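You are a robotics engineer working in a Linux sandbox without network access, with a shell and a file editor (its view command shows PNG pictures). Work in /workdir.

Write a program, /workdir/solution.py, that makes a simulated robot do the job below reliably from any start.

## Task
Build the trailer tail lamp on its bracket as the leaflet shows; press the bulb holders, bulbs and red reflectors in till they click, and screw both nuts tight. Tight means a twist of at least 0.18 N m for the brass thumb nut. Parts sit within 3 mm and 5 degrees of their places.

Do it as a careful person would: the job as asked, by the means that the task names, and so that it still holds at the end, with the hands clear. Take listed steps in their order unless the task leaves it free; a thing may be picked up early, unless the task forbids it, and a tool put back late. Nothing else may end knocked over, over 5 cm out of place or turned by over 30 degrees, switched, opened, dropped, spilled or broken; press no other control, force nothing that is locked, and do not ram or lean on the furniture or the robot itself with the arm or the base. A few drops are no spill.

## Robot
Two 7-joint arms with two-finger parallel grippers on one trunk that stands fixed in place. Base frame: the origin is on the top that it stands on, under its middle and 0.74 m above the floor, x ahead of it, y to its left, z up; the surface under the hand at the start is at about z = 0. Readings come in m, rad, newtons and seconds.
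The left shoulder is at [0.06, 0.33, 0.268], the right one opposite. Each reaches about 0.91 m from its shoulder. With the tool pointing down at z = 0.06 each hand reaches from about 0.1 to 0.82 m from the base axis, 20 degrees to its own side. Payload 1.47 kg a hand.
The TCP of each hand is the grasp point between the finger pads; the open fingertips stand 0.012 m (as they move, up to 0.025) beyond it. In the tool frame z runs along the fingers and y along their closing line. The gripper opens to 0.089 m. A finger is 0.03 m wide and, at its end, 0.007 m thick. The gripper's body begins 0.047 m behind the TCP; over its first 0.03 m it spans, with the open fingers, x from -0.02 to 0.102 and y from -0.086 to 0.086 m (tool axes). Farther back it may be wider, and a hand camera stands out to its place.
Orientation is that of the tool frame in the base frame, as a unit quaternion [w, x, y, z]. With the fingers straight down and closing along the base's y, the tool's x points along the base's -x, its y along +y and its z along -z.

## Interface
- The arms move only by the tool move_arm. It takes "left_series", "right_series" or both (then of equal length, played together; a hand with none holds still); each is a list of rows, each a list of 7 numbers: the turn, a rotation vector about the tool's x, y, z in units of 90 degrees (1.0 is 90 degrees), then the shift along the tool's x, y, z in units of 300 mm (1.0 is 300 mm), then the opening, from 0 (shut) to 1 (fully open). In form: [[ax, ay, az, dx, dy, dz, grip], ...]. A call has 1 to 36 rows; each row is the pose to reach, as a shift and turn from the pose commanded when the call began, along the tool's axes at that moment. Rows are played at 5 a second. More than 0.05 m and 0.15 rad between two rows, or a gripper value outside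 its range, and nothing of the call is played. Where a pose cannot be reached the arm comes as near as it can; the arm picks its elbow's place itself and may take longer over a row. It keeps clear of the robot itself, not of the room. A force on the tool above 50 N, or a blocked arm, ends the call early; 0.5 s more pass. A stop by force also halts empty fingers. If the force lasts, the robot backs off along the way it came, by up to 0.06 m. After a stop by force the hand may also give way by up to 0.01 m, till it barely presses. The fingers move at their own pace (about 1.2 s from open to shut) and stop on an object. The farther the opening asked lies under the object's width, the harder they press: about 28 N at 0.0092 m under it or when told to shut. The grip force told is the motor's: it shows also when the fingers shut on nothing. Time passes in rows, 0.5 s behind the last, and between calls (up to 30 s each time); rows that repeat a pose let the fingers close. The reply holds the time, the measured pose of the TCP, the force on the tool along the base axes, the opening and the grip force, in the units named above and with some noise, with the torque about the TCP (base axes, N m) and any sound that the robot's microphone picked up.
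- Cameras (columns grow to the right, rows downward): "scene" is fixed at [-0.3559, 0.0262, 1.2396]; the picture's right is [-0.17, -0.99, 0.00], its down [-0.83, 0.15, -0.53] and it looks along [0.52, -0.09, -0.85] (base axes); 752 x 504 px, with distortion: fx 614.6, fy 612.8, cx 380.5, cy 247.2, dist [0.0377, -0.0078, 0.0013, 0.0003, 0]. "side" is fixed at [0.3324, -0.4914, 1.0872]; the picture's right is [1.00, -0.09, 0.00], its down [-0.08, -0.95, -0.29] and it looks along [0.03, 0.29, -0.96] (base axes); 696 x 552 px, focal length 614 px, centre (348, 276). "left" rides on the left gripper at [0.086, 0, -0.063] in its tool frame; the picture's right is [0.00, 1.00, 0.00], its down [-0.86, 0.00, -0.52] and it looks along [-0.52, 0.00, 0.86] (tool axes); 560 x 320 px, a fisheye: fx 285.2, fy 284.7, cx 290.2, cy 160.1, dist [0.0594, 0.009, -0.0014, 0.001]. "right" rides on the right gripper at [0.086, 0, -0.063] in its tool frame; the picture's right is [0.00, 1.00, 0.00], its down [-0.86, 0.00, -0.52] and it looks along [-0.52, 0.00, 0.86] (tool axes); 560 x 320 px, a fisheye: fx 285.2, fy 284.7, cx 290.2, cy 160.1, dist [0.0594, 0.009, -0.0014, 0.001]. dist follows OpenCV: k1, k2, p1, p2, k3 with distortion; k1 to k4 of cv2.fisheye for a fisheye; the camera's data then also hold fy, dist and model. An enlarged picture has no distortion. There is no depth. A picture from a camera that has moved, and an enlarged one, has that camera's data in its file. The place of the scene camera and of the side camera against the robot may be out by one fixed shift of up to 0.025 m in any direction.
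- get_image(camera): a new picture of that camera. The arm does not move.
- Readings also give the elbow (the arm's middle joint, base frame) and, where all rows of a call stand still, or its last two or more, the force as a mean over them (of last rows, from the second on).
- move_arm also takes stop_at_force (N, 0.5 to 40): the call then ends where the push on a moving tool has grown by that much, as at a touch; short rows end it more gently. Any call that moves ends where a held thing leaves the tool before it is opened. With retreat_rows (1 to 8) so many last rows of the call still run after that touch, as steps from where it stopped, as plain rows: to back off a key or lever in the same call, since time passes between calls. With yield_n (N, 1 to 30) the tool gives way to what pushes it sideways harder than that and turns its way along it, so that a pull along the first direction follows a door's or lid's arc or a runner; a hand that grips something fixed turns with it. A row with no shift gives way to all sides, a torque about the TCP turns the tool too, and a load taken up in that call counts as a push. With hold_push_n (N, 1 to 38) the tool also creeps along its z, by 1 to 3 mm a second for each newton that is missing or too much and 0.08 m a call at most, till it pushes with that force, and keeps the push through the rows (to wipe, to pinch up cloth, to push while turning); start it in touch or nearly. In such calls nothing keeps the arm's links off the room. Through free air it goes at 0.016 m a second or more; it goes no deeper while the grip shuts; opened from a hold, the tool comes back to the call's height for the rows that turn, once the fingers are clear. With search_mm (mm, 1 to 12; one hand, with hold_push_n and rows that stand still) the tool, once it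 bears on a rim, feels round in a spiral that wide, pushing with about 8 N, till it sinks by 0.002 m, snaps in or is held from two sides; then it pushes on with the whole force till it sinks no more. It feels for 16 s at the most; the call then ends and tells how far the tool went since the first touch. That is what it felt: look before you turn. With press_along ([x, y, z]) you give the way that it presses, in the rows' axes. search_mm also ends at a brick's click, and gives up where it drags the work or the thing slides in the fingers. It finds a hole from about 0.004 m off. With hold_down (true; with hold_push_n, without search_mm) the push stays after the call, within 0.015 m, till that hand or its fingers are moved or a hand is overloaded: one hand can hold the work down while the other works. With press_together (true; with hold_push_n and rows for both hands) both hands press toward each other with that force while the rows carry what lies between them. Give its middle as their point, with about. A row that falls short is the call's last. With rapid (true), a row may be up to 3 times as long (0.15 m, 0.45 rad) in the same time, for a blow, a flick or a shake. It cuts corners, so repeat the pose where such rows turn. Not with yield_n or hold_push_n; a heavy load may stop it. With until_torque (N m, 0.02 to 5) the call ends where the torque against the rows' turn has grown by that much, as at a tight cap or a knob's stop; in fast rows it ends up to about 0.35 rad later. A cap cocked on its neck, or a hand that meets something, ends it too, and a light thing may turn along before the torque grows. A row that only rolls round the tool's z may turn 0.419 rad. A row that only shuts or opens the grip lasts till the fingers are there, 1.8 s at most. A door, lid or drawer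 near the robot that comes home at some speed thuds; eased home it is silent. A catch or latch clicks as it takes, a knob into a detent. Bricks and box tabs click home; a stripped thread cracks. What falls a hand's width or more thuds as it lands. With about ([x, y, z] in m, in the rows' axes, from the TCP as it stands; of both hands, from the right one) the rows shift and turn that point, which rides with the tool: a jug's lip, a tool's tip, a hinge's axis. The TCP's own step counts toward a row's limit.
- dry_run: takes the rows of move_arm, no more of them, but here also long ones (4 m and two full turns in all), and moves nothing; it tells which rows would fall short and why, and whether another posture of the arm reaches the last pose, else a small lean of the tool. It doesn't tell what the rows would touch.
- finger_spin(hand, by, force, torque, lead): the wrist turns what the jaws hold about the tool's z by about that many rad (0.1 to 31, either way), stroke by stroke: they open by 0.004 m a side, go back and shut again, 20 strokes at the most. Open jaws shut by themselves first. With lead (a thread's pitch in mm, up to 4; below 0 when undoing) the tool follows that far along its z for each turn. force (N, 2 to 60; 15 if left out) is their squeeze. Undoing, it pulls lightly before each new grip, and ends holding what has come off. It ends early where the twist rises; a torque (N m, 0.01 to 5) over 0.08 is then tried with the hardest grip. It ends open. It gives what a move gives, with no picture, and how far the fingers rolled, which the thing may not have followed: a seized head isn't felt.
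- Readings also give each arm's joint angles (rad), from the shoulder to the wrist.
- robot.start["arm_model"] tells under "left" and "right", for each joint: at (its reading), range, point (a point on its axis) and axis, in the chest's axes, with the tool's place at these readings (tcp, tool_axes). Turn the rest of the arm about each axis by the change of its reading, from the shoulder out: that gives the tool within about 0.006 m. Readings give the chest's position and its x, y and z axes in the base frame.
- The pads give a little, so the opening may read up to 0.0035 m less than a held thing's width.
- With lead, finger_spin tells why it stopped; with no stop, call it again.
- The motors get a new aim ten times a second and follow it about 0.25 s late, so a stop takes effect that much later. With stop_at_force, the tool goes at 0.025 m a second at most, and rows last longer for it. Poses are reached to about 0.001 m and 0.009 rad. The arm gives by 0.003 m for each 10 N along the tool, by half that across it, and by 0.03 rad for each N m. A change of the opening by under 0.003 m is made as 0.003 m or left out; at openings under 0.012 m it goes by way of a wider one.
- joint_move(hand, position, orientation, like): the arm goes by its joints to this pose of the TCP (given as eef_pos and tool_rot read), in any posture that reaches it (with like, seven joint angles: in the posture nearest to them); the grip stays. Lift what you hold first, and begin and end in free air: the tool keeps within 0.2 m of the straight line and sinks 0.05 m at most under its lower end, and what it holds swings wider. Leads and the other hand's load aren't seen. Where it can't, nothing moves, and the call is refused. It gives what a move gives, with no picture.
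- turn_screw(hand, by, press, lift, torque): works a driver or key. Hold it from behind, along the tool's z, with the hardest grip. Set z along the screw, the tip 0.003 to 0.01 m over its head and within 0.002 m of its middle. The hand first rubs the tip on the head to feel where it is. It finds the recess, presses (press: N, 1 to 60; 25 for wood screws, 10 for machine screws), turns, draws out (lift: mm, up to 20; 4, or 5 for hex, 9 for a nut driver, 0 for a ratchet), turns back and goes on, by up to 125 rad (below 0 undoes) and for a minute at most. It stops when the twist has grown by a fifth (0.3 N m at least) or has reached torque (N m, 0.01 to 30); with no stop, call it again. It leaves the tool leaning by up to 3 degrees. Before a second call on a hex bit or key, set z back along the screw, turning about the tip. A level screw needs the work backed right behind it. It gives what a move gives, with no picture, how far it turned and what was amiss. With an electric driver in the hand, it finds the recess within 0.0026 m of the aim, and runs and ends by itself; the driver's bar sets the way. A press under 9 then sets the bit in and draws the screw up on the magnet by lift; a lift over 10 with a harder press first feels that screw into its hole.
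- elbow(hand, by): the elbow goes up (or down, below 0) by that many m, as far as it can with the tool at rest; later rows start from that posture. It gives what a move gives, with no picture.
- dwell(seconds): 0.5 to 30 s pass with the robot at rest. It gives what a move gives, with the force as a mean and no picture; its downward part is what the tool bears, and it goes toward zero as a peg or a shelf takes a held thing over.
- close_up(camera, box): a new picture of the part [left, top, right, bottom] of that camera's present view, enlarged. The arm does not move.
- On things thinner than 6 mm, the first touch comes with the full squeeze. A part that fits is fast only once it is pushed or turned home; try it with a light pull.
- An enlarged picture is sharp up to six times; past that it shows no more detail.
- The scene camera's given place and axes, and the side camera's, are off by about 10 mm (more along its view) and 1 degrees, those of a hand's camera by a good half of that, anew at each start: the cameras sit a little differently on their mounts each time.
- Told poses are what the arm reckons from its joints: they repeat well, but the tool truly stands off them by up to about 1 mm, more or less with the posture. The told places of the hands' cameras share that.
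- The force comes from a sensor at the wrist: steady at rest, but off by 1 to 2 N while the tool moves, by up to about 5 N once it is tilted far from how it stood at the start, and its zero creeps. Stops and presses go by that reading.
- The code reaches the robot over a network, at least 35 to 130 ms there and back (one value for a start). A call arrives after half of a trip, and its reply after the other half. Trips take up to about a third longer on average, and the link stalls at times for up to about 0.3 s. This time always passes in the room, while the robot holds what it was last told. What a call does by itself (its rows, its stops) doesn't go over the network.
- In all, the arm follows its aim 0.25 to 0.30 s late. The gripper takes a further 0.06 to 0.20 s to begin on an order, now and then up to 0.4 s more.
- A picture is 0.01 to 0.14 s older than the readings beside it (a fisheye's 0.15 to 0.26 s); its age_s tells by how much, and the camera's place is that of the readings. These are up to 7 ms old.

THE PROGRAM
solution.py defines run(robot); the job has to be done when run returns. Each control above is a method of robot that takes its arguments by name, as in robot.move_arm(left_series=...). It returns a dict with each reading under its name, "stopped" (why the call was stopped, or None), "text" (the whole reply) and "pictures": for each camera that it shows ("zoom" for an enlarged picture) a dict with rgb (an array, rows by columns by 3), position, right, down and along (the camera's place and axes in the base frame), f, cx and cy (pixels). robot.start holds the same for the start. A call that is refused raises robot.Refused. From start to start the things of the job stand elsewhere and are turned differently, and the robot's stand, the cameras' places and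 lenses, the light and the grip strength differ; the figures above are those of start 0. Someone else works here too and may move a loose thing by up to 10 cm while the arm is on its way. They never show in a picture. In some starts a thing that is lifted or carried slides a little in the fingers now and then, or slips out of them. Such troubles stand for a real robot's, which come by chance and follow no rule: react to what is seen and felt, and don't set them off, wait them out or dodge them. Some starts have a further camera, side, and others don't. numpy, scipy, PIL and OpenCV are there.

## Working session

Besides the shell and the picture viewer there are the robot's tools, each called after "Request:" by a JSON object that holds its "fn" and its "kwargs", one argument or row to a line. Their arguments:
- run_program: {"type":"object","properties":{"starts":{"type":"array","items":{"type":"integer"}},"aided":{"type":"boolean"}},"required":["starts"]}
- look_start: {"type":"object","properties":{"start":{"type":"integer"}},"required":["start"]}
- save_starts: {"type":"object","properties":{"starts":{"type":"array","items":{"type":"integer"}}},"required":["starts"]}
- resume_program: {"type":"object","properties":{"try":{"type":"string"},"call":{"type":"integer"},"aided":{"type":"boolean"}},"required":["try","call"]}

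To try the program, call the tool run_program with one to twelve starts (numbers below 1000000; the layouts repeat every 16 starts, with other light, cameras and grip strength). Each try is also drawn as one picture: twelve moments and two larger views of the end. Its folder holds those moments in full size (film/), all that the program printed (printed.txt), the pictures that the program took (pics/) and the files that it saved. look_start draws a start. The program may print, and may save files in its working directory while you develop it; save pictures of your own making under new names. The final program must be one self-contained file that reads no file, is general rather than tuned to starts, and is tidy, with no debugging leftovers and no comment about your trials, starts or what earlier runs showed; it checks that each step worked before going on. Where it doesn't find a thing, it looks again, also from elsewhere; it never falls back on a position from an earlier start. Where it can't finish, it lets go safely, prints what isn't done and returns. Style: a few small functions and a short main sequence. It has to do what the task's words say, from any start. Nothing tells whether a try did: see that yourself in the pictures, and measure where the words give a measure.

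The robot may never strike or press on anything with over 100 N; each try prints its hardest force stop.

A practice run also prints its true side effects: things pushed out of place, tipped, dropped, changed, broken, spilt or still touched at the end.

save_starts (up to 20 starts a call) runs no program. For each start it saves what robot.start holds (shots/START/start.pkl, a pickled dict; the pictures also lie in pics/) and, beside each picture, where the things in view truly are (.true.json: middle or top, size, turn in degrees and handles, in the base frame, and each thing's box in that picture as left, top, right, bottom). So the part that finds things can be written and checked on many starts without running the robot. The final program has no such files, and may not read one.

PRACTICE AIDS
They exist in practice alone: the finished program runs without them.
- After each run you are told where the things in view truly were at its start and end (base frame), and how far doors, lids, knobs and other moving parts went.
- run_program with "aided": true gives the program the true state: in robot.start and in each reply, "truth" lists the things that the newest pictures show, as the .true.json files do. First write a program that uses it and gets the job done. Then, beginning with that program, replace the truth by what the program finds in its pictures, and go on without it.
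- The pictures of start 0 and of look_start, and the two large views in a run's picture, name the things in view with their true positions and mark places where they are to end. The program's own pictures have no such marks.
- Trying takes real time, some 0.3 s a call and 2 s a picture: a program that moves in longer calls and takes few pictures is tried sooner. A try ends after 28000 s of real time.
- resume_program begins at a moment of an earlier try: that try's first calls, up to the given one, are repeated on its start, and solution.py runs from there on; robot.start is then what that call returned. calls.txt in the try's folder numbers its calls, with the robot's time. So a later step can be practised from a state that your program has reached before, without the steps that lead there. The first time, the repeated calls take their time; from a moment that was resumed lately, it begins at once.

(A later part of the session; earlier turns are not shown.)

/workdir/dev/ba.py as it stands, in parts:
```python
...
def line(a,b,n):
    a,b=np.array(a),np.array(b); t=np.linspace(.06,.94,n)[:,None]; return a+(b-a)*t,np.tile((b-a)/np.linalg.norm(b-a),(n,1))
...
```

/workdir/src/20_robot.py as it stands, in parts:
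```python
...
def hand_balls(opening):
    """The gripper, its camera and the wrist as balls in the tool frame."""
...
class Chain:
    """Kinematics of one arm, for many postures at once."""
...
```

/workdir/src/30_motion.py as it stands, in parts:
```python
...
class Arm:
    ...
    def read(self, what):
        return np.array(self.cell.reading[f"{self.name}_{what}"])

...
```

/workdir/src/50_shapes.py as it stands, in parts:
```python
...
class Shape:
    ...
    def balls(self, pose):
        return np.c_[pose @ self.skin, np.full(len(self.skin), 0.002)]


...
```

```bash
cd /workdir && cat src/85_handling.py src/89_main.py; cat dev/devtools.py dev/mk.sh dev/ed.py
```

```text
# ---------------------------------------------------------------- handling the parts

def go(arm, posture):
    if not arm.travel(posture, tries=3):
        raise Trouble(f"the {arm.name} arm finds no way")


def look_close(arm, kind, pose):
    return View(arm, pose @ kind.shape.middle, 0.4 if kind.round else 0.7)


def pick_up(cell, part, plan):
    """Look at the part from just above, grip it and lift it. False where it is not where the plan has it."""
    arm, kind = plan.arm, part.kind
    arm.set_fingers(plan.opening)
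    go(arm, plan.above_source)
    view = look_close(arm, kind, plan.source)
    score, pose = examine([view], kind, grounded(kind, plan.source), cell.blocks([part]), height=0.0002)
    if score < 0.8 * SURE:
        part.lose()
        take_stock(cell, [view])
        return False
    part.pose = pose
    if np.abs(pose @ kind.shape.skin - plan.source @ kind.shape.skin).max() > 0.005:
        return False
    tool, way = pose @ plan.hold, (pose @ plan.hold).R[:, 2]
    arm.home_in(tool.shifted(-0.05 * way))
    if arm.feel(0.05 * way, 5, 0.005) and (tool.p - arm.pose.p) @ way > 0.002:
        arm.move(tool.shifted(-HOVER * way))
        raise Trouble(f"the fingers met something beside the {part}")
    arm.correct(tool)
    arm.set_fingers(0)
    if abs(arm.opening + 0.0005 - kind.grip.width) > 0.003:
        arm.set_fingers(plan.opening)
        arm.move(tool.shifted(-HOVER * way))
        raise Trouble(f"the fingers did not close on the {part}")
    arm.load, arm.in_hand = part, plan.hold.inverse().shifted((tool.p - arm.pose.p) @ tool.R * [1, 0, 1])
    part.pose, part.handled = None, True
    arm.move(tool.shifted(UP * 0.06), 0.015)
    return True


def check_load(arm, doubt=0):
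    """Take a picture of what the hand holds and see how far it has slid down; with doubt, also sideways."""
    kind, tool = arm.load.kind, arm.pose
    held, across, found = tool @ arm.in_hand, tool.R[:, 1], []
    view, axes = View(arm, held @ kind.shape.middle, 0.7), np.array([np.cross(across, UP), across, UP]).T
    aside, down, lean = ((0.0001, 0.003, 0.002), (0.002, 0.0002, 0.002), (0.002, 0.002, 0.03))[doubt]
    spread = [aside, 0.002, down, 0.002, lean if kind.round else 0.03, 0.003]
    for drop in (0.0, 0.004, 0.008):
        pose = fit([view], kind.shape, held.shifted(-UP * drop), spread, np.array([3, 2, 1.5, 1, 0.6, 0.4]) * MM, axes=axes)
        found.append((match_edges(view, kind.shape, pose, 0.0005, ())[2].mean() - 10 * np.linalg.norm(pose.p - held.p), pose))
    score, pose = max(found, key=lambda f: f[0])
    if score > HUNCH:
        arm.in_hand = tool.inverse() @ pose.shifted(UP * min(0.0, held.p[2] - pose.p[2]))
    return view


def lamp_in(view, blocks):
    """The bracket's pose as the arm that took the view has to reckon it, just here."""
    cell = view.arm.cell
    spread, reaches = [0.001, 0.001, 0.0005, 0.002, 0.002, 0.003], np.array([2, 1.5, 1, 0.6, 0.5]) * MM
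    return fit([view], BRACKET.shape, cell.lamp, spread, reaches, cell.blocks([first(cell, BRACKET)]) + blocks)


def let_go(arm):
    part, arm.load = arm.load, None
    part.pose = squared(part.kind, arm.pose @ arm.in_hand)
    arm.set_fingers(part.kind.grip.width + 0.009)
    arm.move(arm.aim.shifted(UP * HOVER), 0.015)


def set_down(arm, target):
    """Lower the load onto the bench in the target pose, and let go."""
    part = arm.load
    arm.move((target @ arm.in_hand.inverse()).shifted(UP * 0.02))
    if not arm.feel(-UP * 0.03, 2.5, 0.0015):
        raise Trouble(f"the {part} did not meet the bench")
    let_go(arm)
    part.pose = target


def insert(arm, step, target):
    """Lower the load into its seat, giving way or feeling round for the way in where it catches; and let go."""
    cell, part = arm.cell, arm.load
    for attempt in range(3):
        view = check_load(arm, attempt)
        lamp = lamp_in(view, part.kind.shape.blocks(arm.pose @ arm.in_hand))
        seat = Pose(step.seat(lamp).p, turn(UP * (lamp.yaw - cell.lamp.yaw)) @ target.R)
        tool = seat @ arm.in_hand.inverse()
        arm.home_in(tool.shifted(UP * (step.entry + 0.008)))
        arm.feel(-UP * (step.entry + 0.012))
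        for way_in in [{"yield_n": 1}] * part.kind.round + [{"search_mm": 3 + attempt}]:
            if arm.pose.p[2] - tool.p[2] > step.play:
                arm.push(7, 3, **way_in)
                arm.push(1.5, 1.5, yield_n=1)
        if arm.pose.p[2] - tool.p[2] < step.play:
            let_go(arm)
            part.pose = seat
            return
        arm.move(tool.shifted(UP * (step.entry + 0.03)), 0.012)
    raise Trouble(f"the {part} does not go into its seat")


def check_seat(arm, part, step):
    """Look at a part that should be in its seat, if need be from other sides too, and take its pose from the picture."""
    cell, kind, seat = arm.cell, part.kind, step.seat(arm.cell.lamp)
    for attempt in range(4):
        view = look_at(cell.arms, part.middle, 0.2, 0.6, 0.6, whim=2.0) if attempt else look_close(arm, kind, seat)
        fits = [examine([view], kind, seat.shifted(UP * z), cell.blocks([part]), 0.0006, 0.003, 0.02)
                for z in (0, 0.003, 0.006, step.entry) if view]
        score, pose = max(fits, key=lambda f: f[0], default=(0.0, None))
        if score > HUNCH:
            part.pose = pose
            return
    part.lose()


def work_above(cell, part, height, opening, leans=(0.0,)):
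    """Bring an empty hand over a part in its seat. Gives the arm, and the tool pose with the fingertips at a height."""
    tools, costs, found = [], [], []
    for yaw, lean in itertools.product(around(16), leans):
        tool = downward([0, 0, 0], yaw, lean)
        tools.append(tool.shifted([*part.pose.p[:2], height] - tool @ [-0.014 * np.sign(lean), 0, tip_reach(opening)]))
        costs.append(10 * abs(lean))
    for arm in cell.arms:
        numbers, more, postures = reach(arm, tools, [UP * 0.05] * len(tools), (opening,), [part])
        found += zip(np.array(costs)[numbers] + more + 0.1 * arm.distance(postures) + 0.5 * arm.resting, [arm] * len(more), numbers, postures)
    for _, arm, k, posture in sorted(found, key=lambda f: f[0])[:4]:
        arm.set_fingers(opening)
        if arm.travel(posture):
            return arm, tools[k]
    raise Trouble(f"no arm can work above the {part}")


def press_home(cell, part, step):
    """Push on the part with the fingertips, harder and harder, till it clicks or is felt to be home."""
    top = step.seat(cell.lamp).p[2] + part.kind.shape.skin[:, 2].max()
    arm, tool = work_above(cell, part, top, step.fingers, (0.0, 0.2, -0.2, 0.35, -0.35))
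    arm.home_in(tool.shifted(UP * (step.entry + 0.003)))
    clicks = cell.clicks
    if arm.feel(-UP * (step.entry + 0.008), 3) and arm.pose.p[2] - tool.p[2] < step.play + 0.003:
        for force in (12, 22, 30, 38):
            if cell.clicks == clicks:
                arm.push(force, 3, yield_n=1.2)
        arm.push(1.5, 2.5, yield_n=1.2)
        part.fast = cell.clicks > clicks or abs(arm.pose.p[2] - tool.p[2]) < 0.0005
    arm.move(tool.shifted(UP * HOVER), 0.015)
    return arm


def screw_tight(cell, part, step):
    """Spin the nut down its stud till the twist reaches its mark."""
    arm, tool = work_above(cell, part, step.seat(cell.lamp).p[2] + 0.014, 0.036)
    arm.move(tool.shifted(UP * 0.02))
    for count in range(6):
        arm.home_in(tool.shifted(-UP * min(0.0025 * count, 0.007)))
        reply = arm.heed(cell.call("finger_spin", hand=arm.name, by=4 * np.pi, lead=1.25, torque=0.25), None)
        arm.asked, tool = arm.opening, Pose(tool.p, downward(tool.p, arm.pose.yaw).R)
        if "rose to the torque" in reply["text"]:
            part.fast = True
            break
    arm.move(arm.aim.shifted(UP * HOVER), 0.015)
    return arm


def recover(plan):
    """After a trouble: note what has slipped away, or put what is still held back where it came from."""
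    arm = plan.arm
    try:
        if arm.load:
            arm.heed(arm.cell.call("dwell", seconds=0.5), arm.aim)
            arm.move(arm.aim.shifted(UP * max(0.0, 0.13 - arm.aim.p[2])))
            go(arm, plan.above_source)
            check_load(arm)
            set_down(arm, plan.source)
    except Slipped:
        arm.load.last_seen, arm.load = arm.pose @ arm.in_hand.p, None
        arm.move(arm.aim.shifted(UP * 0.05))


# ---------------------------------------------------------------- the job

class Step:
    """Where a part belongs on the bracket, how far above that it may first touch, and how far it goes in freely (mm)."""

    def __init__(self, kind, place, entry, play, finish=None, fingers=0):
        self.kind, self.place, self.finish = kind, np.array(place) * MM, finish
        self.entry, self.play, self.fingers = entry * MM, play * MM, fingers * MM

    def seat(self, lamp):
        return lamp @ upright(self.place)

    def holds(self, lamp, part, tilt):
        """Whether the part is in this seat, and leans by no more than an angle."""
        pose = self.seat(lamp).inverse() @ part.pose
        return np.hypot(*pose.p[:2]) < 0.003 and -0.003 < pose.p[2] < self.play + 0.001 and pose.tilt < tilt


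STEPS = [Step(GASKET, (0, 0, 14), 56, 5),
         *[Step(kind, (x, 0, 4.5), 14, 7, press_home, 12) for kind, x in zip(HOLDERS, SOCKETS)],
         *[Step(CUP, (x, 0, 18), 15, 3) for x in SOCKETS],
         *[Step(kind, (x, 0, 20.5), 24, 5, press_home) for kind, x in zip(BULBS, SOCKETS)],
         *[Step(kind, (x, 0, 37), 27, 3.5) for kind, x in zip(LENSES, SOCKETS)],
         Step(COVER, (0, 0, 18), 58, 3),
         *[Step(WASHER, (x, 0, 52), 18, 6) for x in STUDS],
         *[Step(NUT, (x, 0, 55), 15, 10, screw_tight) for x in STUDS],
         *[Step(REFLECTOR, (x, PEG_LINE, 4), 7, 4, press_home, 16) for x in STUDS]]


def move_on(cell, part, step, whim):
    """Pick a part up and bring it to its seat, or to a place from where that can be done."""
    plan, fitting = plan_next(cell, part, step, whim)
    try:
        if pick_up(cell, part, plan):
            go(plan.arm, plan.above_target)
            clicks, part.fast = cell.clicks, False
            if fitting:
                insert(plan.arm, step, plan.target)
                part.fast = cell.clicks > clicks
                check_seat(plan.arm, part, step)
            else:
                check_load(plan.arm)
                set_down(plan.arm, plan.target)
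    except (Trouble, cell.robot.Refused):
        recover(plan)
        raise


def install(cell, step):
    """Get one part into its seat and fast there, however many moves and second tries that takes."""
    spare = [part for part in cell.parts if part.kind is step.kind and not part.fitted]
    part = min(spare, key=lambda part: np.linalg.norm(part.middle - step.seat(cell.lamp).p) if part.pose else np.inf)
    troubles = finishes = 0
    for _ in range(16):
        look_for(cell, part)
        try:
            loose = step.finish and not part.fast
            if not step.holds(cell.lamp, part, 0.16 if loose else 0.085) or loose and finishes == 2:
                finishes = 0
                move_on(cell, part, step, 0.3 * troubles)
            elif loose:
                finishes += 1
                check_seat(step.finish(cell, part, step), part, step)
            else:
                part.pose, part.fitted = step.seat(cell.lamp), True
                return
        except (Trouble, cell.robot.Refused) as trouble:
            print(f"{trouble}; trying again")
            troubles += 1
    raise Trouble(f"the {part} could not be fitted")


def run(robot):
    cell, left = Cell(robot), list(STEPS)
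    try:
        survey(cell)
        while left:
            install(cell, left[0])
            left.pop(0)
        print("The lamp is built.")
    except (Trouble, robot.Refused) as trouble:
        print(f"Stopped: {trouble}. Not fitted: {', '.join(step.kind.name for step in left)}.")
    for arm in cell.arms:
        if arm.rest is not None and not arm.resting:
            arm.travel(arm.rest)
# ---- dev tools
import json, time, pickle, sys
from PIL import Image
np.set_printoptions(precision=4,suppress=True,linewidth=170)
LOG=open('log.txt','w',buffering=1)
def log(*a): print(*a,file=LOG)
_call=Cell.call
def _logged(self,control,**a):
    self.n=getattr(self,'n',0)+1
    try: r=_call(self,control,**a)
    except Exception as e:
        log(f'  [{self.n}] {control} REFUSED {e}',{k:np.round(v,3).tolist() for k,v in a.items() if k in('position','like')}); raise
    h=a.get('hand') or ('left' if 'left_series' in a else 'right')
    std=('clock','left_eef','left_tool','left_contact','left_wrist','left_gripper','left_joint','left_elbow','right_eef','right_tool','right_contact','right_wrist','right_gripper','right_joint','right_elbow','chest','left joints','right joints','truth','stops so far','left_mean','right_mean')
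    extra=' | '.join(l for l in r['text'].split('\n') if not l.startswith(std))
    extra=extra.replace('; the commanded pose now lies on the row\'s line, as far along as the tool got','').replace('the force on the tool changed by as much as was asked','FORCE').replace('; the commanded pose is now the measured one','')
    if 'left_eef_pos' in r and (control!='dwell' or extra):
        o={k:v for k,v in a.items() if not k.endswith('series') and k not in('hand','position','orientation','like','press_along')}
        log(f"  [{self.n}] {r['clock']:.0f}s {control[:5]} {h[0]} {o or ''} p{r[h+'_eef_pos']} F{r[h+'_contact_force']} w{r[h+'_gripper_width']} {extra}".replace(', ',','))
    elif control=='dry_run' and 'short' in r['text']: log(f'  [{self.n}] dry',r['text'])
    return r
Cell.call=_logged
_view=View.__init__
TAG=['']
def _saved(self,arm,point,angle):
    _view(self,arm,point,angle); c=arm.cell; self.name=f'v{c.n:04d}{TAG[0]}'
    Image.fromarray(self.rgb.astype(np.uint8)).save(self.name+'.png')
    d={k:getattr(self,k) for k in('f','centre','balls')}
    d.update(arm=arm.name,point=np.array(point),told=(self.told.p,self.told.R),tool=(self.tool.p,self.tool.R),error=(arm.camera_error.p,arm.camera_error.R),reading={k:v for k,v in c.reading.items() if k not in('pictures','text','arm_model','truth')},lamp=c.lamp and (c.lamp.p,c.lamp.R))
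    pickle.dump(d,open(self.name+'.pkl','wb')); log('  picture',self.name)
View.__init__=_saved
def revive(robot,s=8):
    """after a resume: give robot.start an arm model and readings"""
    st=pickle.load(open(f'/workdir/shots/{s}/start.pkl','rb'))
    if 'left_eef_pos' not in robot.start: robot.start.update({k:v for k,v in robot.dwell(seconds=.5).items() if k!='pictures'})
    robot.start['arm_model']=robot.start.get('arm_model') or st['arm_model']; robot.start['pictures']=st['pictures']
import builtins
def print(*a,**k):
    builtins.print(*a,**k) if 'file' in k else (builtins.print(*a,file=LOG),builtins.print(*a))
def _trace(name,show):
    f=globals()[name]
    def g(*a,**k):
        t=time.process_time()
        try: r=f(*a,**k)
        except Exception as e:
            log(f'{name} raised {type(e).__name__}: {e}'); raise
        s=show(r,*a,**k)
        if s: log(f'{name}: {s}'+(f' [{time.process_time()-t:.0f}s cpu]' if time.process_time()-t>3 else ''))
        return r
    globals()[name]=g
def _pp(p): return 'None' if not p else f'{p.p} yaw{p.yaw:.3f} tilt{p.tilt:.3f}'
def _stock(r,cell,views):
    pickle.dump([(str(p),p.pose and (p.pose.p,p.pose.R)) for p in cell.parts],open(f'stock{cell.n:04d}.pkl','wb'))
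    return 'missing '+', '.join(str(p) for p in cell.parts if not p.pose)+' | hunches '+', '.join(f'{k.name} {s:.2f} {m[:2].round(3)}' for s,k,m in cell.hunches)
_trace('take_stock',_stock)
_trace('survey',lambda r,cell:'lamp '+_pp(cell.lamp)+''.join(f'\n    {p}: {p.middle} yaw{p.pose.yaw:.2f}' for p in cell.parts if p.pose))
_trace('calibrate',lambda r,arm,*a:f'{arm.name} {_pp(r)} err {arm.camera_error.p} {turn_vector(arm.camera_error.R)}')
_trace('plan_next',lambda r,cell,part,step,whim:f'== {part} {"FIT" if r[1] else "RELAY"} {r[0].arm.name} cost{r[0].cost:.1f} slants {slant(r[0].source@r[0].hold):.2f} {slant(r[0].target@r[0].hold):.2f} open{r[0].opening:.3f} from {r[0].source.p} to {r[0].target.p} hold {r[0].hold.p}')
_trace('examine',lambda r,views,kind,pose,*a,**k:sys._getframe(2).f_code.co_name=='pick_up' and f'{views[0].name} {kind.name} {r[0]:.2f} moved {((r[1].p-pose.p)*1000).round(1)} -> {_pp(r[1])}')
_trace('lamp_in',lambda r,view,b:f'shift {(r.p-view.arm.cell.lamp.p)*1000} yaw {r.yaw-view.arm.cell.lamp.yaw:.4f} tilt {r.tilt:.4f}')
_cs=check_seat
def check_seat(arm,part,step):
    global examine
    e=examine; L=[]
    def examine(views,*a): r=e(views,*a); L.append((views[0].name,r[0])); return r
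    try: _cs(arm,part,step)
    finally: examine=e
    log('check_seat:',part,{n:[round(float(s),2) for m,s in L if m==n] for n,_ in L},part.pose and ((step.seat(arm.cell.lamp).inverse()@part.pose.p*1000).round(1),round(part.pose.tilt,3)),'fast' if part.fast else '')
_cl=check_load
def check_load(arm,doubt=0):
    b=arm.in_hand; v=_cl(arm,doubt); a=arm.in_hand; pickle.dump((str(arm.load),(b.p,b.R),(a.p,a.R)),open(v.name+'.hand','wb'))
    log(f'check_load: {v.name} shift {((a.p-b.p)*1000).round(1)} turn {turn_vector(a.R@b.R.T).round(3)} edges {match_edges(v,arm.load.kind.shape,arm.pose@a,.0005,())[2].mean():.2f}'); return v
_inst=install
def install(cell,step):
    log(f'#### STEP {STEPS.index(step)} {step.kind.name} at call {cell.n} clock {cell.reading["clock"]:.0f}')
    pickle.dump(dict(n=cell.n,lamp=(cell.lamp.p,cell.lamp.R),keep=list(cell.keep_out),parts=[(p.pose and (p.pose.p,p.pose.R),p.last_seen,p.handled,p.fast,p.fitted) for p in cell.parts],
        arms=[((a.camera_error.p,a.camera_error.R),a.rest,a.resting,a.asked,(a.aim.p,a.aim.R)) for a in cell.arms]),open(f'state{STEPS.index(step):02d}.pkl','wb'))
    return _inst(cell,step)
def load_state(robot,d,k,fresh=False):
    """a Cell as it was at the beginning of step k of the run in folder d"""
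    if not fresh: revive(robot,int(d.split('start')[-1])%16)
    S=pickle.load(open(f'/workdir/runs/{d}/state{k:02d}.pkl','rb')); c=Cell(robot); c.n=0 if fresh else S['n']; c.lamp=Pose(*S['lamp'])
    c.parts=[Part(BRACKET)]+[Part(kind) for kind in [LEAFLET,REST,*FURNITURE,*SMALL_PARTS,WASHER,WASHER]]
    for p,(P,*r) in zip(c.parts,S['parts']): p.pose=P and Pose(*P); p.last_seen,p.handled,p.fast,p.fitted=r
    c.keep_out={"wall": block(c.lamp, (-2, 2), (0.39, 1), (0, 2))}
    for a,(e,rest,resting,asked,aim) in zip(c.arms,S['arms']):
        a.camera_error=Pose(*e)
        if not fresh: a.rest,a.resting,a.asked,a.aim=rest,resting,asked,Pose(*aim)
    if fresh:
        for a in c.arms: a.choose_rest()
    return c
def which_start(robot,dirs):
    for d in dirs:
        st=pickle.load(open(f'/workdir/shots/{int(d.split("start")[-1])}/start.pkl','rb'))
        if np.allclose(st['left_eef_pos']+st['right_eef_pos'],robot.start['left_eef_pos']+robot.start['right_eef_pos'],atol=.002): return d
class Watchdog(BaseException): pass
LIMIT=dict(total=2600,step=420,since=0)
_call2=Cell.call
def _watched(self,control,**a):
    t=self.reading['clock']
    if t>LIMIT['total'] or t>LIMIT['since']+LIMIT['step']: raise Watchdog()
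    return _call2(self,control,**a)
Cell.call=_watched
_inst2=install
def install(cell,step):
    LIMIT['since']=cell.reading['clock']; return _inst2(cell,step)
_run=run
def run(robot):
    try: _run(robot)
    except Watchdog: print('WATCHDOG')
REC=open('rec.pkl','wb'); _call3=Cell.call
def _recorded(self,control,**a):
    J=lambda: {h:(self.reading[h+'_joint angles'],self.reading[h+'_gripper_width']) for h in('left','right')}
    before=J(); text='REFUSED'
    try: r=_call3(self,control,**a); text=r['text']; return r
    finally:
        if control not in('dwell','close_up'): pickle.dump(dict(n=self.n,control=control,hand=a.get('hand') or ('left' if 'left_series' in a else 'right'),args={k:v for k,v in a.items() if not k.endswith('series')},before=before,after=J(),text=text),REC); REC.flush()
Cell.call=_recorded
#!/bin/bash
# mk.sh exp.py : library + dev tools + experiment -> solution.py
cd /workdir; cat src/[0-8]*.py dev/devtools.py "$@" > solution.py; python3 -m py_compile solution.py
def sub(p,*pairs):
    p='/workdir/src/'+p if not p.startswith('/') else p; s=open(p).read()
    for a,b in pairs:
        assert s.count(a)==1,(p,a,s.count(a)); s=s.replace(a,b)
    open(p,'w').write(s)
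def between(p,a,b,new):
    p='/workdir/src/'+p; s=open(p).read(); i=s.index(a); j=s.index(b,i) if b else len(s); open(p,'w').write(s[:i]+new+s[j:])
```

```bash
cd /workdir/dev && for f in mock.py rec.py data.py t20.py t32.py t33.py lg.sh lib.py; do echo "=== $f"; cat $f; done
```

```text
=== mock.py
import pickle,numpy as np
from scipy.spatial.transform import Rotation
class Mock:
    """kinematic stand-in for the robot"""
    class Refused(Exception): pass
    def __init__(self,s,L):
        self.L=L; self.start=pickle.load(open(f'/workdir/shots/{s}/start.pkl','rb'))
        self.r={k:v for k,v in self.start.items() if k not in('pictures','arm_model')}; self.r['stopped']=None; self.r['text']=''
        self.ch={h:L['Chain'](self.start['arm_model'][h],np.array(self.start['chest position'])) for h in('left','right')}
        for h in self.ch: self.setq(h,np.array(self.r[h+'_joint angles'])); self.start[h+'_eef_pos']=self.r[h+'_eef_pos']; self.start[h+'_tool_rot']=self.r[h+'_tool_rot']
    def setq(self,h,q):
        P=self.ch[h].poses(q[None])[0]; self.r[h+'_joint angles']=q.tolist(); self.r[h+'_eef_pos']=P.p.tolist(); self.r[h+'_tool_rot']=np.roll(Rotation.from_matrix(P.R).as_quat(),1).tolist()
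    def joint_move(self,hand,position,orientation,like):
        self.r['clock']+=1.2+np.abs(np.array(like)-self.r[hand+'_joint angles']).max(); self.setq(hand,np.array(like)); return dict(self.r)
    def dwell(self,seconds): self.r['clock']+=seconds; return dict(self.r)
    def dry_run(self,**k): return dict(text='all fine')
    def move_arm(self,**k):
        for h in self.ch:
            if h+'_series' in k:
                rows=np.array(k[h+'_series']); q=np.array(self.r[h+'_joint angles']); P=self.ch[h].poses(q[None])[0]
                g=P@self.L['Pose'](rows[-1,3:6]*.3,self.L['turn'](rows[-1,:3]*np.pi/2)); qq,ok=self.ch[h].solve([g],[q])
                if not ok[0]: print('   mock: falls short',g.p)
                self.setq(h,qq[0]); self.r[h+'_gripper_width']=rows[-1,6]*.089; self.r['clock']+=.6+.2*len(rows)
        return dict(self.r)
    def close_up(self,camera,box):
        q=np.array(self.r[camera+'_joint angles']); C=self.ch[camera].poses(q[None])[0]@self.L['CAMERA']; self.r['clock']+=.2
        return dict(text='',pictures=dict(zoom=dict(rgb=np.zeros((560,560,3),np.uint8),f=450.,cx=280.,cy=280.,position=C.p,right=C.R[:,0],down=C.R[:,1],along=C.R[:,2])))
=== rec.py
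exec(open('data.py').read()); import re
def records(d):
    f=open(d+'/rec.pkl','rb'); out=[]
    while 1:
        try: out.append(pickle.load(f))
        except EOFError: return out
def state(d,k=0):
    s=int(d.split('start')[-1]); S=pickle.load(open(f'/workdir/runs/{d}/state{k:02d}.pkl','rb')); c=Cell(Mock(s%16,globals())); c.lamp=Pose(*S['lamp'])
    c.parts=[Part(BRACKET)]+[Part(kind) for kind in [LEAFLET,REST,*FURNITURE,*SMALL_PARTS,WASHER,WASHER]]
    for p,(P,*r) in zip(c.parts,S['parts']): p.pose=P and Pose(*P); p.last_seen,p.handled,p.fast,p.fitted=r
    c.keep_out={"wall": block(c.lamp, (-2, 2), (0.39, 1), (0, 2))}
    for a,(e,rest,resting,asked,aim) in zip(c.arms,S['arms']): a.camera_error=Pose(*e); a.rest,a.resting=rest,True; c.robot.setq(a.name,rest)
    c.reading=dict(c.robot.r)
    for a in c.arms: a.aim=a.pose
    return c
=== data.py
"""offline access to saved views"""
import pickle,glob,os,types
from PIL import Image
from util import tile
exec(open('/workdir/dev/lib.py').read())
from mock import Mock
def load_view(c,base,calibrated=False):
    d=pickle.load(open(base+'.pkl','rb')); v=View.__new__(View); v.arm=c.arms[d['arm']=='right']
    v.rgb=np.array(Image.open(base+".png").convert("RGB")); v.f,v.centre,v.balls,v.point=d['f'],d['centre'],d['balls'],d['point']
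    v.told,v.tool,v.name,v.d=Pose(*d['told']),Pose(*d['tool']),os.path.basename(base),d
    if calibrated: v.arm.camera_error=Pose(*d['error'])
    v.develop(); return v
def load_run(d):
    s=int(d.split('start')[-1].strip('/')); c=Cell(Mock(s%16,globals())); c.dir=d
    c.views=[load_view(c,f[:-4]) for f in sorted(glob.glob(d+'/v0*.pkl'))]
    if os.path.exists(d+'/truth.pkl'): c.truth=pickle.load(open(d+'/truth.pkl','rb'))
    if os.path.exists(d+'/cal.pkl'):
        k=pickle.load(open(d+'/cal.pkl','rb')); c.lamp=Pose(*k['lamp'])
        for a in c.arms: a.camera_error=Pose(*k[a.name])
    return c
def overlay(v,items,crop=None,size=None,label=None):
    """items: (shape,pose[,colour]); crop: (point, half size in m)"""
    im=v.rgb.astype(np.uint8).copy(); o=np.zeros(2); k=1.
    if crop is not None:
        h=crop[1]*v.f/np.linalg.norm(crop[0]-v.camera.p); o=v.pixels(np.array(crop[0]))-h; k=size/2/h
        im=cv2.warpAffine(im,np.array([[k,0,-o[0]*k],[0,k,-o[1]*k]]),(size,size),flags=cv2.INTER_CUBIC)
    for it in items:
        sh,pose=it[:2]; P=pose@sh.edges(pose.inverse()@v.camera.p)[0]; P=P[v.sees(P)]
        for u in (v.pixels(P)-o)*k: cv2.circle(im,(int(round(u[0]*16)),int(round(u[1]*16))),13,it[2] if len(it)>2 else (0,255,0),-1,cv2.LINE_AA,4)
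    cv2.putText(im,v.name if label is None else label,(2,11),0,.38,(255,0,255),1); return im
RUNS=sorted(glob.glob('/workdir/runs/01[56]_start*'))
def plan(v,F,xs,ys,res,grid=.02,z=0):
    X,Y=np.meshgrid(np.arange(*xs,res),np.arange(ys[1],ys[0],-res)); im=sample(v.rgb,v.pixels(F@np.stack([X,Y,X*0+z],-1))).astype(np.uint8); ov=im.copy()
    for x in np.arange(np.ceil(xs[0]/grid),xs[1]/grid)*grid:
        k=int(round((x-xs[0])/res)); cv2.line(ov,(k,0),(k,9999),(0,255,0),1); cv2.putText(im,'%d'%round(x*1000),(k+1,10),0,.33,(255,0,255),1)
    for y in np.arange(np.ceil(ys[0]/grid),ys[1]/grid)*grid:
        k=int(round((ys[1]-y)/res)); cv2.line(ov,(0,k),(9999,k),(0,255,0),1); cv2.putText(im,'%d'%round(y*1000),(1,k-1),0,.33,(255,0,255),1)
    return cv2.addWeighted(im,.75,ov,.25,0)
=== t20.py
"""planner on recorded layouts"""
exec(open('data.py').read()); import time,sys
from multiprocessing import Pool
def world(d):
    s=int(d.split('start')[-1]); c=Cell(Mock(s%16,globals())); c.lamp=Pose(*pickle.load(open(d+'/cal.pkl','rb'))['lamp'])
    c.parts=[Part(BRACKET,c.lamp)]+[Part(k) for k in [LEAFLET,REST,*FURNITURE,*SMALL_PARTS,WASHER,WASHER]]; T=pickle.load(open(d+'/truth.pkl','rb'))
    for p,(n,P) in zip(c.parts,pickle.load(open(d+'/stock.pkl','rb'))):
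        p.pose=P and Pose(*P)
        if 'bulb' in n:
            t=[t for t in T if t['name']==n.replace(' ',' lamp ')][0]
            if not P or np.linalg.norm(p.middle-t['centre'])>.01: p.pose=upright(np.array(t['centre'])-[0,0,.0095],np.radians(t['yaw']))@LYING
    lf=c.parts[1]
    if (c.lamp.inverse()@lf.pose.p)[1]>.3: lf.pose=c.lamp@upright([-.069,.176,0])
    c.keep_out={"wall": block(c.lamp, (-2, 2), (0.39, 1), (0, 2))}
    for a in c.arms: a.choose_rest()
    return c
def job(d):
    c=world(d); out=[]; t0=time.time()
    for st in STEPS:
        part=min([p for p in c.parts if p.kind is st.kind and not p.fitted],key=lambda p:np.linalg.norm(p.middle-st.seat(c.lamp).p)); s=st.kind.name.split()[-1][:4]; t=time.time()
        try:
            for k in range(4):
                plan,fitting=plan_next(c,part,st,0); a=plan.arm; s+=f' {a.name[0]}{plan.cost:.1f}'+(f'/{slant(plan.source@plan.hold):.1f}' if slant(plan.source@plan.hold)>.05 else '')+(f'\\{slant(plan.target@plan.hold):.1f}' if slant(plan.target@plan.hold)>.05 else '')
                a.set_fingers(plan.opening); go(a,plan.above_source); a.move(plan.source@plan.hold); a.set_fingers(st.kind.grip.width); a.load,a.in_hand,part.pose=part,plan.hold.inverse(),None
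                a.move(a.aim.shifted(UP*.06)); go(a,plan.above_target); a.move(plan.target@plan.hold); let_go(a); part.pose=plan.target
                if fitting: break
            else: s+=' LOOP'
            part.pose=st.seat(c.lamp)
            if st.finish is press_home: s+=" P"+(lambda a,t:a.name[0]+f"{slant(t):.1f}"+"f"*int(abs(a.joints[4])>2))(*work_above(c,part,part.pose.p[2]+st.kind.shape.skin[:,2].max(),st.fingers,(0,.2,-.2,.35,-.35)))
            if st.finish is screw_tight: s+=" S"+(lambda a,t:a.name[0]+"f"*int(abs(a.joints[4])>2))(*work_above(c,part,part.pose.p[2]+.014,.036))
        except Trouble as e:
            s+=f' FAIL({e}) at {part.pose and part.pose.p.round(3)}'
            for a in c.arms: a.load=None
        part.pose,part.fitted=st.seat(c.lamp),True; out.append(s+(f' [{time.time()-t:.0f}s]' if time.time()-t>10 else ''))
    return d[-2:],round(time.time()-t0),'; '.join(out)
if __name__=='__main__':
    with Pool(2,maxtasksperchild=1) as p:
        for r in p.imap(job,[r for r in RUNS if r[-2:] in sys.argv[1:]] or RUNS): print(*r,flush=True)
=== t32.py
exec(open('rec.py').read())
S=[]
for d in ('021_start8','021_start2','021_start5'):
    c=Cell(Mock(int(d[-1]),globals())); last=None
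    for r in records('../runs/'+d):
        if d.endswith('2') and r['n']>312: break
        h=r['hand']; a=c.arms[h=='right']; q,w=np.array(r['after'][h][0]),min(.089,r['after'][h][1])
        if r['control']=='move_arm' and "would meet the robot's body" in r['text'] and (last is None or np.abs(q-last).max()>.05): S.append((a,q,w,1)); last=q
        elif r['text']!='REFUSED' and 'out of reach' not in r['text']: S.append((a,q,w,0))
pickle.dump([(a.name,a.cell.robot.start['arm_model'],q,w,b) for a,q,w,b in S],open('bound.pkl','wb'))
names=['mast','top','pole','head','Rplate','Rcol','Rplug','Lplate','Lcol','Lplug']
def terms(a,q,w):
    B=a.chain.balls(q[None],hand_balls(w))[0]; D=np.array([b.distance(B[2:,:3])-B[2:,3] for b in a.cell.own]); i,j=np.unravel_index(D.argmin(),D.shape)
    big=B[:,3]>.02; E=np.linalg.norm(B[6:,None,:3]-B[:4,:3],axis=2)-B[6:,None,3]-B[:4,3]; E[:3]=1; k,l=np.unravel_index(E.argmin(),E.shape); P=a.chain.poses(q[None])[0]
    return f'{names[i]}-b{j+2} {D.min()*1000:.0f} | self b{k+6}-b{l} {E.min()*1000:.0f} | r{min(np.hypot(*(P.p-m.chain.shoulder)[:2]) for m in a.cell.arms)*1000:.0f} z{P.p[2]*1000:.0f} s{slant(P):.1f} w{w*1000:.0f} q{q[1:6].round(1)}'
print(sum(s[3] for s in S),len(S))
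for t in sorted(terms(a,q,w) for a,q,w,b in S if b and q[3]<3.1): print(t)
=== t33.py
exec(open('data.py').read())
import matplotlib; matplotlib.use('Agg'); import matplotlib.pyplot as plt
S=pickle.load(open('bound.pkl','rb')); chest=np.array([0,0,.2678]); fig,ax=plt.subplots(1,3,figsize=(15,5))
for n,m,q,w,b in S:
    ch=Chain(m[n],chest); B=ch.balls(q[None],hand_balls(w))[0][6:]
    for y in(-.33,.33):
        rel=B[:,:3]-[.06,y,0]; d=np.hypot(rel[:,0],rel[:,1])-B[:,3]; d[rel[:,2]>.19]=1; k=d.argmin()
        if d[k]<.11 and q[3]<3.12:
            col='k' if not b else 'r' if k+6==11 else 'b' if k+6 in(39,56,38,55) else 'g' if k+6>22 else 'm'
            a=np.arctan2(rel[k,1],rel[k,0]); ax[0].plot(d[k]*np.cos(a),d[k]*np.sin(a),'o' if b else '.',c=col,ms=5 if b else 2); ax[1].plot(d[k],rel[k,2],'o' if b else '.',c=col,ms=5 if b else 2); ax[2].plot(q[3],d[k],'o' if b else '.',c=col,ms=5 if b else 2)
ax[0].set_aspect(1); [a.grid() for a in ax]; plt.tight_layout(); plt.savefig('/tmp/a.png',dpi=80)
=== lg.sh
#!/bin/bash
# lg.sh run fromstep tostep : compact log of steps
d=$(ls -d /workdir/runs/*$1 | tail -1); awk -v a=$2 -v b=${3:-$2} '/^#### STEP/{s=$3+0;on=1} on&&s>=a&&s<=b' $d/log.txt | grep -v "^  picture" | sed -e "s/stopped in row [0-9]* ([a-z]* hand): //; s/{'stop_at_force': \([0-9.]*\)}/feel\1/; s/the [a-z]* tool went since the first touch/went/; s/move_/m/; s/'hold_push_n'/push/; s/'search_mm'/s/; s/np.float64//g; s/\([[, ]-\?\)0\./\1./g" | cut -c1-${W:-190}
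=== lib.py
import glob,sys
sys.tracebacklimit=8; pass
for _f in sorted(glob.glob('/workdir/src/[0-8]*.py')): exec(compile(open(_f).read(),_f,'exec'))
np.set_printoptions(precision=4,suppress=True,linewidth=170)
```

```bash
cd /workdir/dev && export OMP_NUM_THREADS=1 OPENBLAS_NUM_THREADS=1 && cat > t33.py <<'EOF'
exec(open('data.py').read())
S=pickle.load(open('bound.pkl','rb')); chest=np.array([0,0,.2678]); im=np.full((600,1800,3),255,np.uint8)
def P(k,x,y,xs,ys): return (int(600*k+(x-xs[0])/(xs[1]-xs[0])*600),int(600-(y-ys[0])/(ys[1]-ys[0])*600))
for r in (.02,.04,.06,.08): cv2.circle(im,(300,300),int(r/.2*600),(200,200,200),1)
for v in np.arange(0,.11,.02):
    cv2.line(im,P(1,v,0,(-.01,.11),(0,.2)),P(1,v,.2,(-.01,.11),(0,.2)),(200,200,200)); cv2.line(im,P(2,2,v,(2,3.2),(-.01,.11)),P(2,3.2,v,(2,3.2),(-.01,.11)),(200,200,200))
for v in np.arange(0,.2,.05): cv2.line(im,P(1,-.01,v,(-.01,.11),(0,.2)),P(1,.11,v,(-.01,.11),(0,.2)),(200,200,200))
for n,m,q,w,b in S:
    ch=Chain(m[n],chest); B=ch.balls(q[None],hand_balls(w))[0][6:]
    for y in(-.33,.33):
        rel=B[:,:3]-[.06,y,0]; d=np.hypot(rel[:,0],rel[:,1])-B[:,3]-.047; d[rel[:,2]>.19]=1; k=d.argmin()
        if d[k]<.1 and q[3]<3.12:
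            col=(0,0,0) if not b else (255,0,0) if k+6==11 else (0,0,255) if k+6 in(39,56,38,55) else (0,160,0) if k+6>22 else (255,0,255)
            a=np.arctan2(rel[k,1],rel[k,0]); r=5 if b else 2
            cv2.circle(im,P(0,d[k]*np.cos(a),d[k]*np.sin(a),(-.1,.1),(-.1,.1)),r,col,-1)
            cv2.circle(im,P(1,d[k],rel[k,2],(-.01,.11),(0,.2)),r,col,-1)
            cv2.circle(im,P(2,q[3],d[k],(2,3.2),(-.01,.11)),r,col,-1)
Image.fromarray(im).save('/tmp/b.png')
EOF
timeout 200 python3 t33.py; timeout 100 python3 t32.py | head -90
```

```text
141 1434
Lcol-b11 13 | self b20-b1 -13 | r146 z93 s0.2 w14 q[-0.8 -0.6  3.   2.6 -0.7]
Lcol-b11 17 | self b11-b0 28 | r174 z103 s0.0 w69 q[-0.4  0.6  2.7 -2.8 -0.7]
Lcol-b11 18 | self b11-b0 18 | r109 z101 s0.6 w14 q[-0.7  0.7  3.   0.2  1.4]
Lcol-b11 22 | self b11-b1 42 | r174 z86 s0.0 w14 q[-0.3 -0.7  2.8  2.8 -0.7]
Lcol-b11 22 | self b9-b0 30 | r112 z45 s0.6 w42 q[-0.4  0.7  3.   0.1  1. ]
Lcol-b11 23 | self b21-b1 7 | r173 z84 s0.2 w14 q[-0.6 -0.6  2.9  2.5 -0.6]
Lcol-b11 24 | self b9-b1 21 | r139 z37 s0.4 w69 q[-0.5 -0.7  3.1 -0.3  0.9]
Lcol-b11 25 | self b9-b0 20 | r138 z45 s0.4 w14 q[-0.6  0.7  3.1  0.3  1. ]
Lcol-b11 26 | self b21-b1 9 | r178 z60 s0.2 w14 q[-0.5 -0.7  2.9  2.6 -0.5]
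Lcol-b11 35 | self b9-b0 22 | r173 z76 s0.2 w14 q[-0.8  0.7  3.   0.5  1.1]
Lcol-b13 20 | self b20-b0 -5 | r150 z99 s0.2 w69 q[-0.7  0.3  3.  -2.8 -0.6]
Lcol-b13 20 | self b20-b1 -17 | r150 z109 s0.2 w14 q[-0.9 -0.5  3.   2.4 -0.9]
Lcol-b13 20 | self b20-b1 -8 | r116 z88 s0.0 w42 q[-0.5 -0.4  2.9  2.8 -0.7]
Lcol-b17 23 | self b21-b0 8 | r145 z52 s0.6 w14 q[ 0.2  0.5  3.  -2.5 -0.6]
Lcol-b17 35 | self b20-b1 3 | r162 z102 s0.4 w14 q[-0.6  0.3  3.   2.7 -0.6]
Lcol-b18 29 | self b21-b0 -3 | r139 z48 s0.2 w42 q[-0.3  0.1  3.  -2.6 -0.5]
Lcol-b19 22 | self b21-b0 -8 | r139 z52 s0.2 w42 q[-0.4 -0.   3.  -2.7 -0.4]
Lcol-b19 30 | self b21-b1 0 | r162 z77 s0.4 w14 q[-0.4  0.3  3.   2.6 -0.5]
Lcol-b20 33 | self b22-b1 -15 | r153 z40 s0.2 w42 q[-0.4 -0.4  3.1  2.3 -0.5]
Lcol-b23 23 | self b9-b0 39 | r93 z76 s0.6 w69 q[-0.6  0.6  3.   0.3  1.3]
Lcol-b23 24 | self b9-b0 37 | r113 z49 s0.6 w69 q[-0.4  0.6  3.   0.5  1.1]
Lcol-b23 39 | self b13-b0 57 | r129 z95 s0.6 w69 q[-0.6  0.6  2.9  0.5  1.4]
Lcol-b27 35 | self b11-b1 45 | r124 z87 s0.9 w69 q[-0.1 -0.2  2.8 -0.3  1.4]
Lcol-b39 14 | self b20-b1 6 | r111 z74 s0.2 w14 q[-0.3 -0.4  2.9  2.8 -0.7]
Lcol-b39 20 | self b13-b0 56 | r115 z107 s0.9 w14 q[-0.4 -0.1  3.   0.4  1.4]
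Lcol-b39 20 | self b20-b1 42 | r164 z78 s0.9 w69 q[ 0.4 -0.4  2.8  2.5 -0.7]
Lcol-b39 23 | self b9-b0 16 | r114 z106 s0.6 w14 q[-0.9  0.7  3.1  0.1  1.3]
Lcol-b39 25 | self b20-b1 5 | r160 z81 s0.6 w68 q[-0.  -0.5  3.   2.4 -0.7]
Lcol-b39 25 | self b9-b0 39 | r148 z66 s0.9 w42 q[-0.3  0.2  3.  -0.6  1.2]
Lcol-b39 25 | self b9-b1 37 | r132 z103 s0.6 w69 q[-0.8 -0.1  3.1  0.3  1.3]
Lcol-b39 43 | self b22-b0 11 | r163 z35 s0.2 w69 q[-0.2  0.6  3.  -2.4 -0.4]
Lcol-b40 24 | self b9-b1 46 | r106 z83 s0.6 w69 q[-0.6 -0.6  3.  -0.4  1.4]
Lcol-b40 33 | self b9-b1 93 | r109 z55 s0.9 w14 q[-0.  -0.6  2.8 -0.2  1.2]
Lcol-b40 37 | self b9-b0 70 | r112 z85 s0.6 w42 q[-0.5  0.   2.9 -0.1  1.3]
Lcol-b40 38 | self b9-b3 265 | r120 z89 s0.6 w42 q[0.7 0.1 1.6 0.8 0.8]
Lcol-b40 39 | self b9-b1 28 | r115 z100 s0.4 w42 q[-0.9 -0.6  3.  -0.4  1.4]
Lcol-b45 21 | self b9-b0 48 | r116 z95 s0.9 w69 q[-0.4  0.8  2.9 -0.2  1.3]
Lcol-b45 26 | self b9-b0 73 | r109 z69 s0.9 w42 q[-0.2  0.1  2.9 -0.4  1.3]
Lcol-b56 16 | self b21-b1 1 | r147 z67 s0.4 w68 q[-0.2 -0.5  3.   2.4 -0.7]
Lcol-b56 24 | self b20-b0 11 | r138 z91 s0.4 w14 q[-0.2  0.3  2.9 -2.6 -0.8]
Lcol-b56 28 | self b19-b1 30 | r144 z89 s0.2 w69 q[-0.3 -0.5  2.8  2.7 -0.8]
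Lcol-b56 32 | self b11-b0 41 | r141 z93 s0.9 w14 q[-0.5  0.7  3.   0.7  1.5]
Lcol-b56 33 | self b20-b0 11 | r136 z86 s0.0 w69 q[-0.4  0.5  2.9 -2.8 -0.7]
Lcol-b56 69 | self b9-b0 17 | r195 z81 s0.6 w42 q[-0.7  0.4  3.1  0.9  1.2]
Lplate-b44 20 | self b9-b0 37 | r122 z35 s0.6 w69 q[-0.3  0.3  3.   0.4  1. ]
Rcol-b11 14 | self b11-b0 20 | r135 z89 s0.4 w14 q[-0.8 -0.6  3.  -0.4  1.3]
Rcol-b11 14 | self b20-b1 13 | r139 z89 s0.0 w69 q[-0.5  0.5  2.9 -2.8 -0.7]
Rcol-b11 17 | self b11-b0 27 | r106 z92 s0.6 w14 q[-0.8  0.7  3.   0.2  1.3]
Rcol-b11 18 | self b21-b0 -5 | r163 z51 s0.2 w69 q[-0.4 -0.5  3.   2.3 -0.5]
Rcol-b11 19 | self b9-b0 35 | r138 z78 s0.4 w14 q[-0.7 -0.7  3.  -0.4  1.2]
Rcol-b11 20 | self b11-b0 23 | r174 z108 s0.0 w69 q[-0.4 -0.7  2.7  2.8 -0.8]
Rcol-b11 22 | self b21-b1 2 | r159 z80 s0.2 w69 q[-0.5  0.4  3.  -2.5 -0.6]
Rcol-b13 30 | self b9-b0 30 | r97 z103 s0.4 w69 q[-0.9 -0.   3.1 -0.   1.4]
Rcol-b13 37 | self b21-b1 1 | r163 z85 s0.2 w42 q[-0.6  0.5  3.  -2.7 -0.6]
Rcol-b17 33 | self b20-b0 -5 | r143 z96 s0.2 w42 q[-0.6 -0.4  3.   2.5 -0.8]
Rcol-b18 25 | self b21-b0 -13 | r136 z72 s0.2 w14 q[-0.5 -0.5  3.   2.5 -0.7]
Rcol-b18 27 | self b20-b1 -3 | r137 z95 s0.2 w14 q[-0.5  0.1  3.  -2.7 -0.7]
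Rcol-b18 27 | self b22-b0 -7 | r147 z36 s0.4 w14 q[-0.1 -0.4  3.1  2.3 -0.5]
Rcol-b19 34 | self b20-b0 -7 | r175 z99 s0.6 w14 q[-0.2 -0.1  3.1  2.3 -0.8]
Rcol-b23 29 | self b9-b1 35 | r112 z59 s0.6 w42 q[-0.5  0.6  3.   0.1  1.1]
Rcol-b23 35 | self b9-b0 52 | r118 z75 s0.6 w69 q[-0.5 -0.6  2.9 -0.4  1.3]
Rcol-b23 39 | self b9-b1 50 | r122 z79 s0.6 w69 q[-0.5  0.7  2.9  0.1  1.2]
Rcol-b23 39 | self b9-b1 83 | r113 z77 s0.9 w14 q[-0.2  0.8  2.8 -0.2  1.3]
Rcol-b23 40 | self b9-b3 257 | r115 z83 s0.6 w14 q[0.8 0.7 1.7 0.2 0.6]
Rcol-b27 21 | self b11-b1 35 | r96 z68 s0.9 w14 q[-0.1  0.2  2.9  0.2  1.3]
Rcol-b30 33 | self b9-b3 309 | r117 z79 s0.9 w42 q[ 1.3 -0.5  0.6  1.   2. ]
Rcol-b39 18 | self b19-b1 5 | r121 z100 s0.2 w14 q[-0.4  0.5  2.9 -2.7 -0.8]
Rcol-b39 18 | self b20-b0 32 | r146 z81 s0.4 w69 q[-0.1 -0.5  2.8  2.6 -0.8]
Rcol-b39 22 | self b19-b0 8 | r132 z102 s0.2 w14 q[-0.4 -0.4  2.9  2.7 -0.8]
Rcol-b39 24 | self b20-b1 23 | r157 z97 s0.4 w69 q[-0.2  0.6  2.9 -2.5 -0.8]
Rcol-b39 27 | self b9-b0 24 | r139 z82 s0.6 w69 q[-0.8 -0.6  3.1 -0.7  1.4]
Rcol-b40 39 | self b9-b0 37 | r116 z94 s0.4 w69 q[-0.8 -0.   3.1  0.1  1.3]
Rcol-b56 13 | self b19-b0 40 | r153 z104 s0.9 w69 q[ 0.3 -0.4  2.8  2.6 -0.9]
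Rcol-b56 17 | self b20-b0 -1 | r139 z93 s0.4 w42 q[-0.3 -0.5  3.   2.5 -0.8]
Rcol-b56 23 | self b20-b0 -6 | r119 z90 s0.0 w42 q[-0.5 -0.5  2.9  2.8 -0.7]
Rcol-b56 24 | self b9-b3 244 | r138 z79 s0.6 w42 q[ 0.7  0.5  1.8 -0.6  0.1]
Rcol-b56 42 | self b9-b1 19 | r162 z108 s0.6 w69 q[-0.9  0.7  3.1  0.   1.2]
Rcol-b56 45 | self b9-b1 16 | r140 z82 s0.4 w42 q[-0.9  0.6  3.1  0.7  1.3]
Rplate-b24 27 | self b9-b1 50 | r99 z51 s0.6 w14 q[-0.4  0.1  3.   0.   1.1]
Rplug-b38 34 | self b9-b1 82 | r139 z60 s0.9 w68 q[-0.1  0.2  2.9 -0.5  1.2]
pole-b10 26 | self b11-b1 80 | r201 z74 s0.2 w14 q[ 0.1 -0.6  2.5  3.1 -0.7]
pole-b8 15 | self b9-b3 228 | r163 z68 s0.6 w68 q[ 0.5 -0.3  2.  -0.6  0.9]
top-b16 -18 | self b9-b2 165 | r313 z49 s0.2 w69 q[ 0.1 -0.4  2.5  0.1  0.8]
top-b16 -29 | self b9-b2 135 | r273 z43 s0.4 w69 q[ 0.1  0.4  2.6  1.6 -0.1]
top-b38 -23 | self b9-b1 88 | r263 z61 s0.2 w42 q[-0.3  0.2  2.9  0.4  0.7]
top-b54 -15 | self b9-b2 117 | r328 z62 s0.0 w69 q[-0.1  0.2  2.7  0.   0.5]
```

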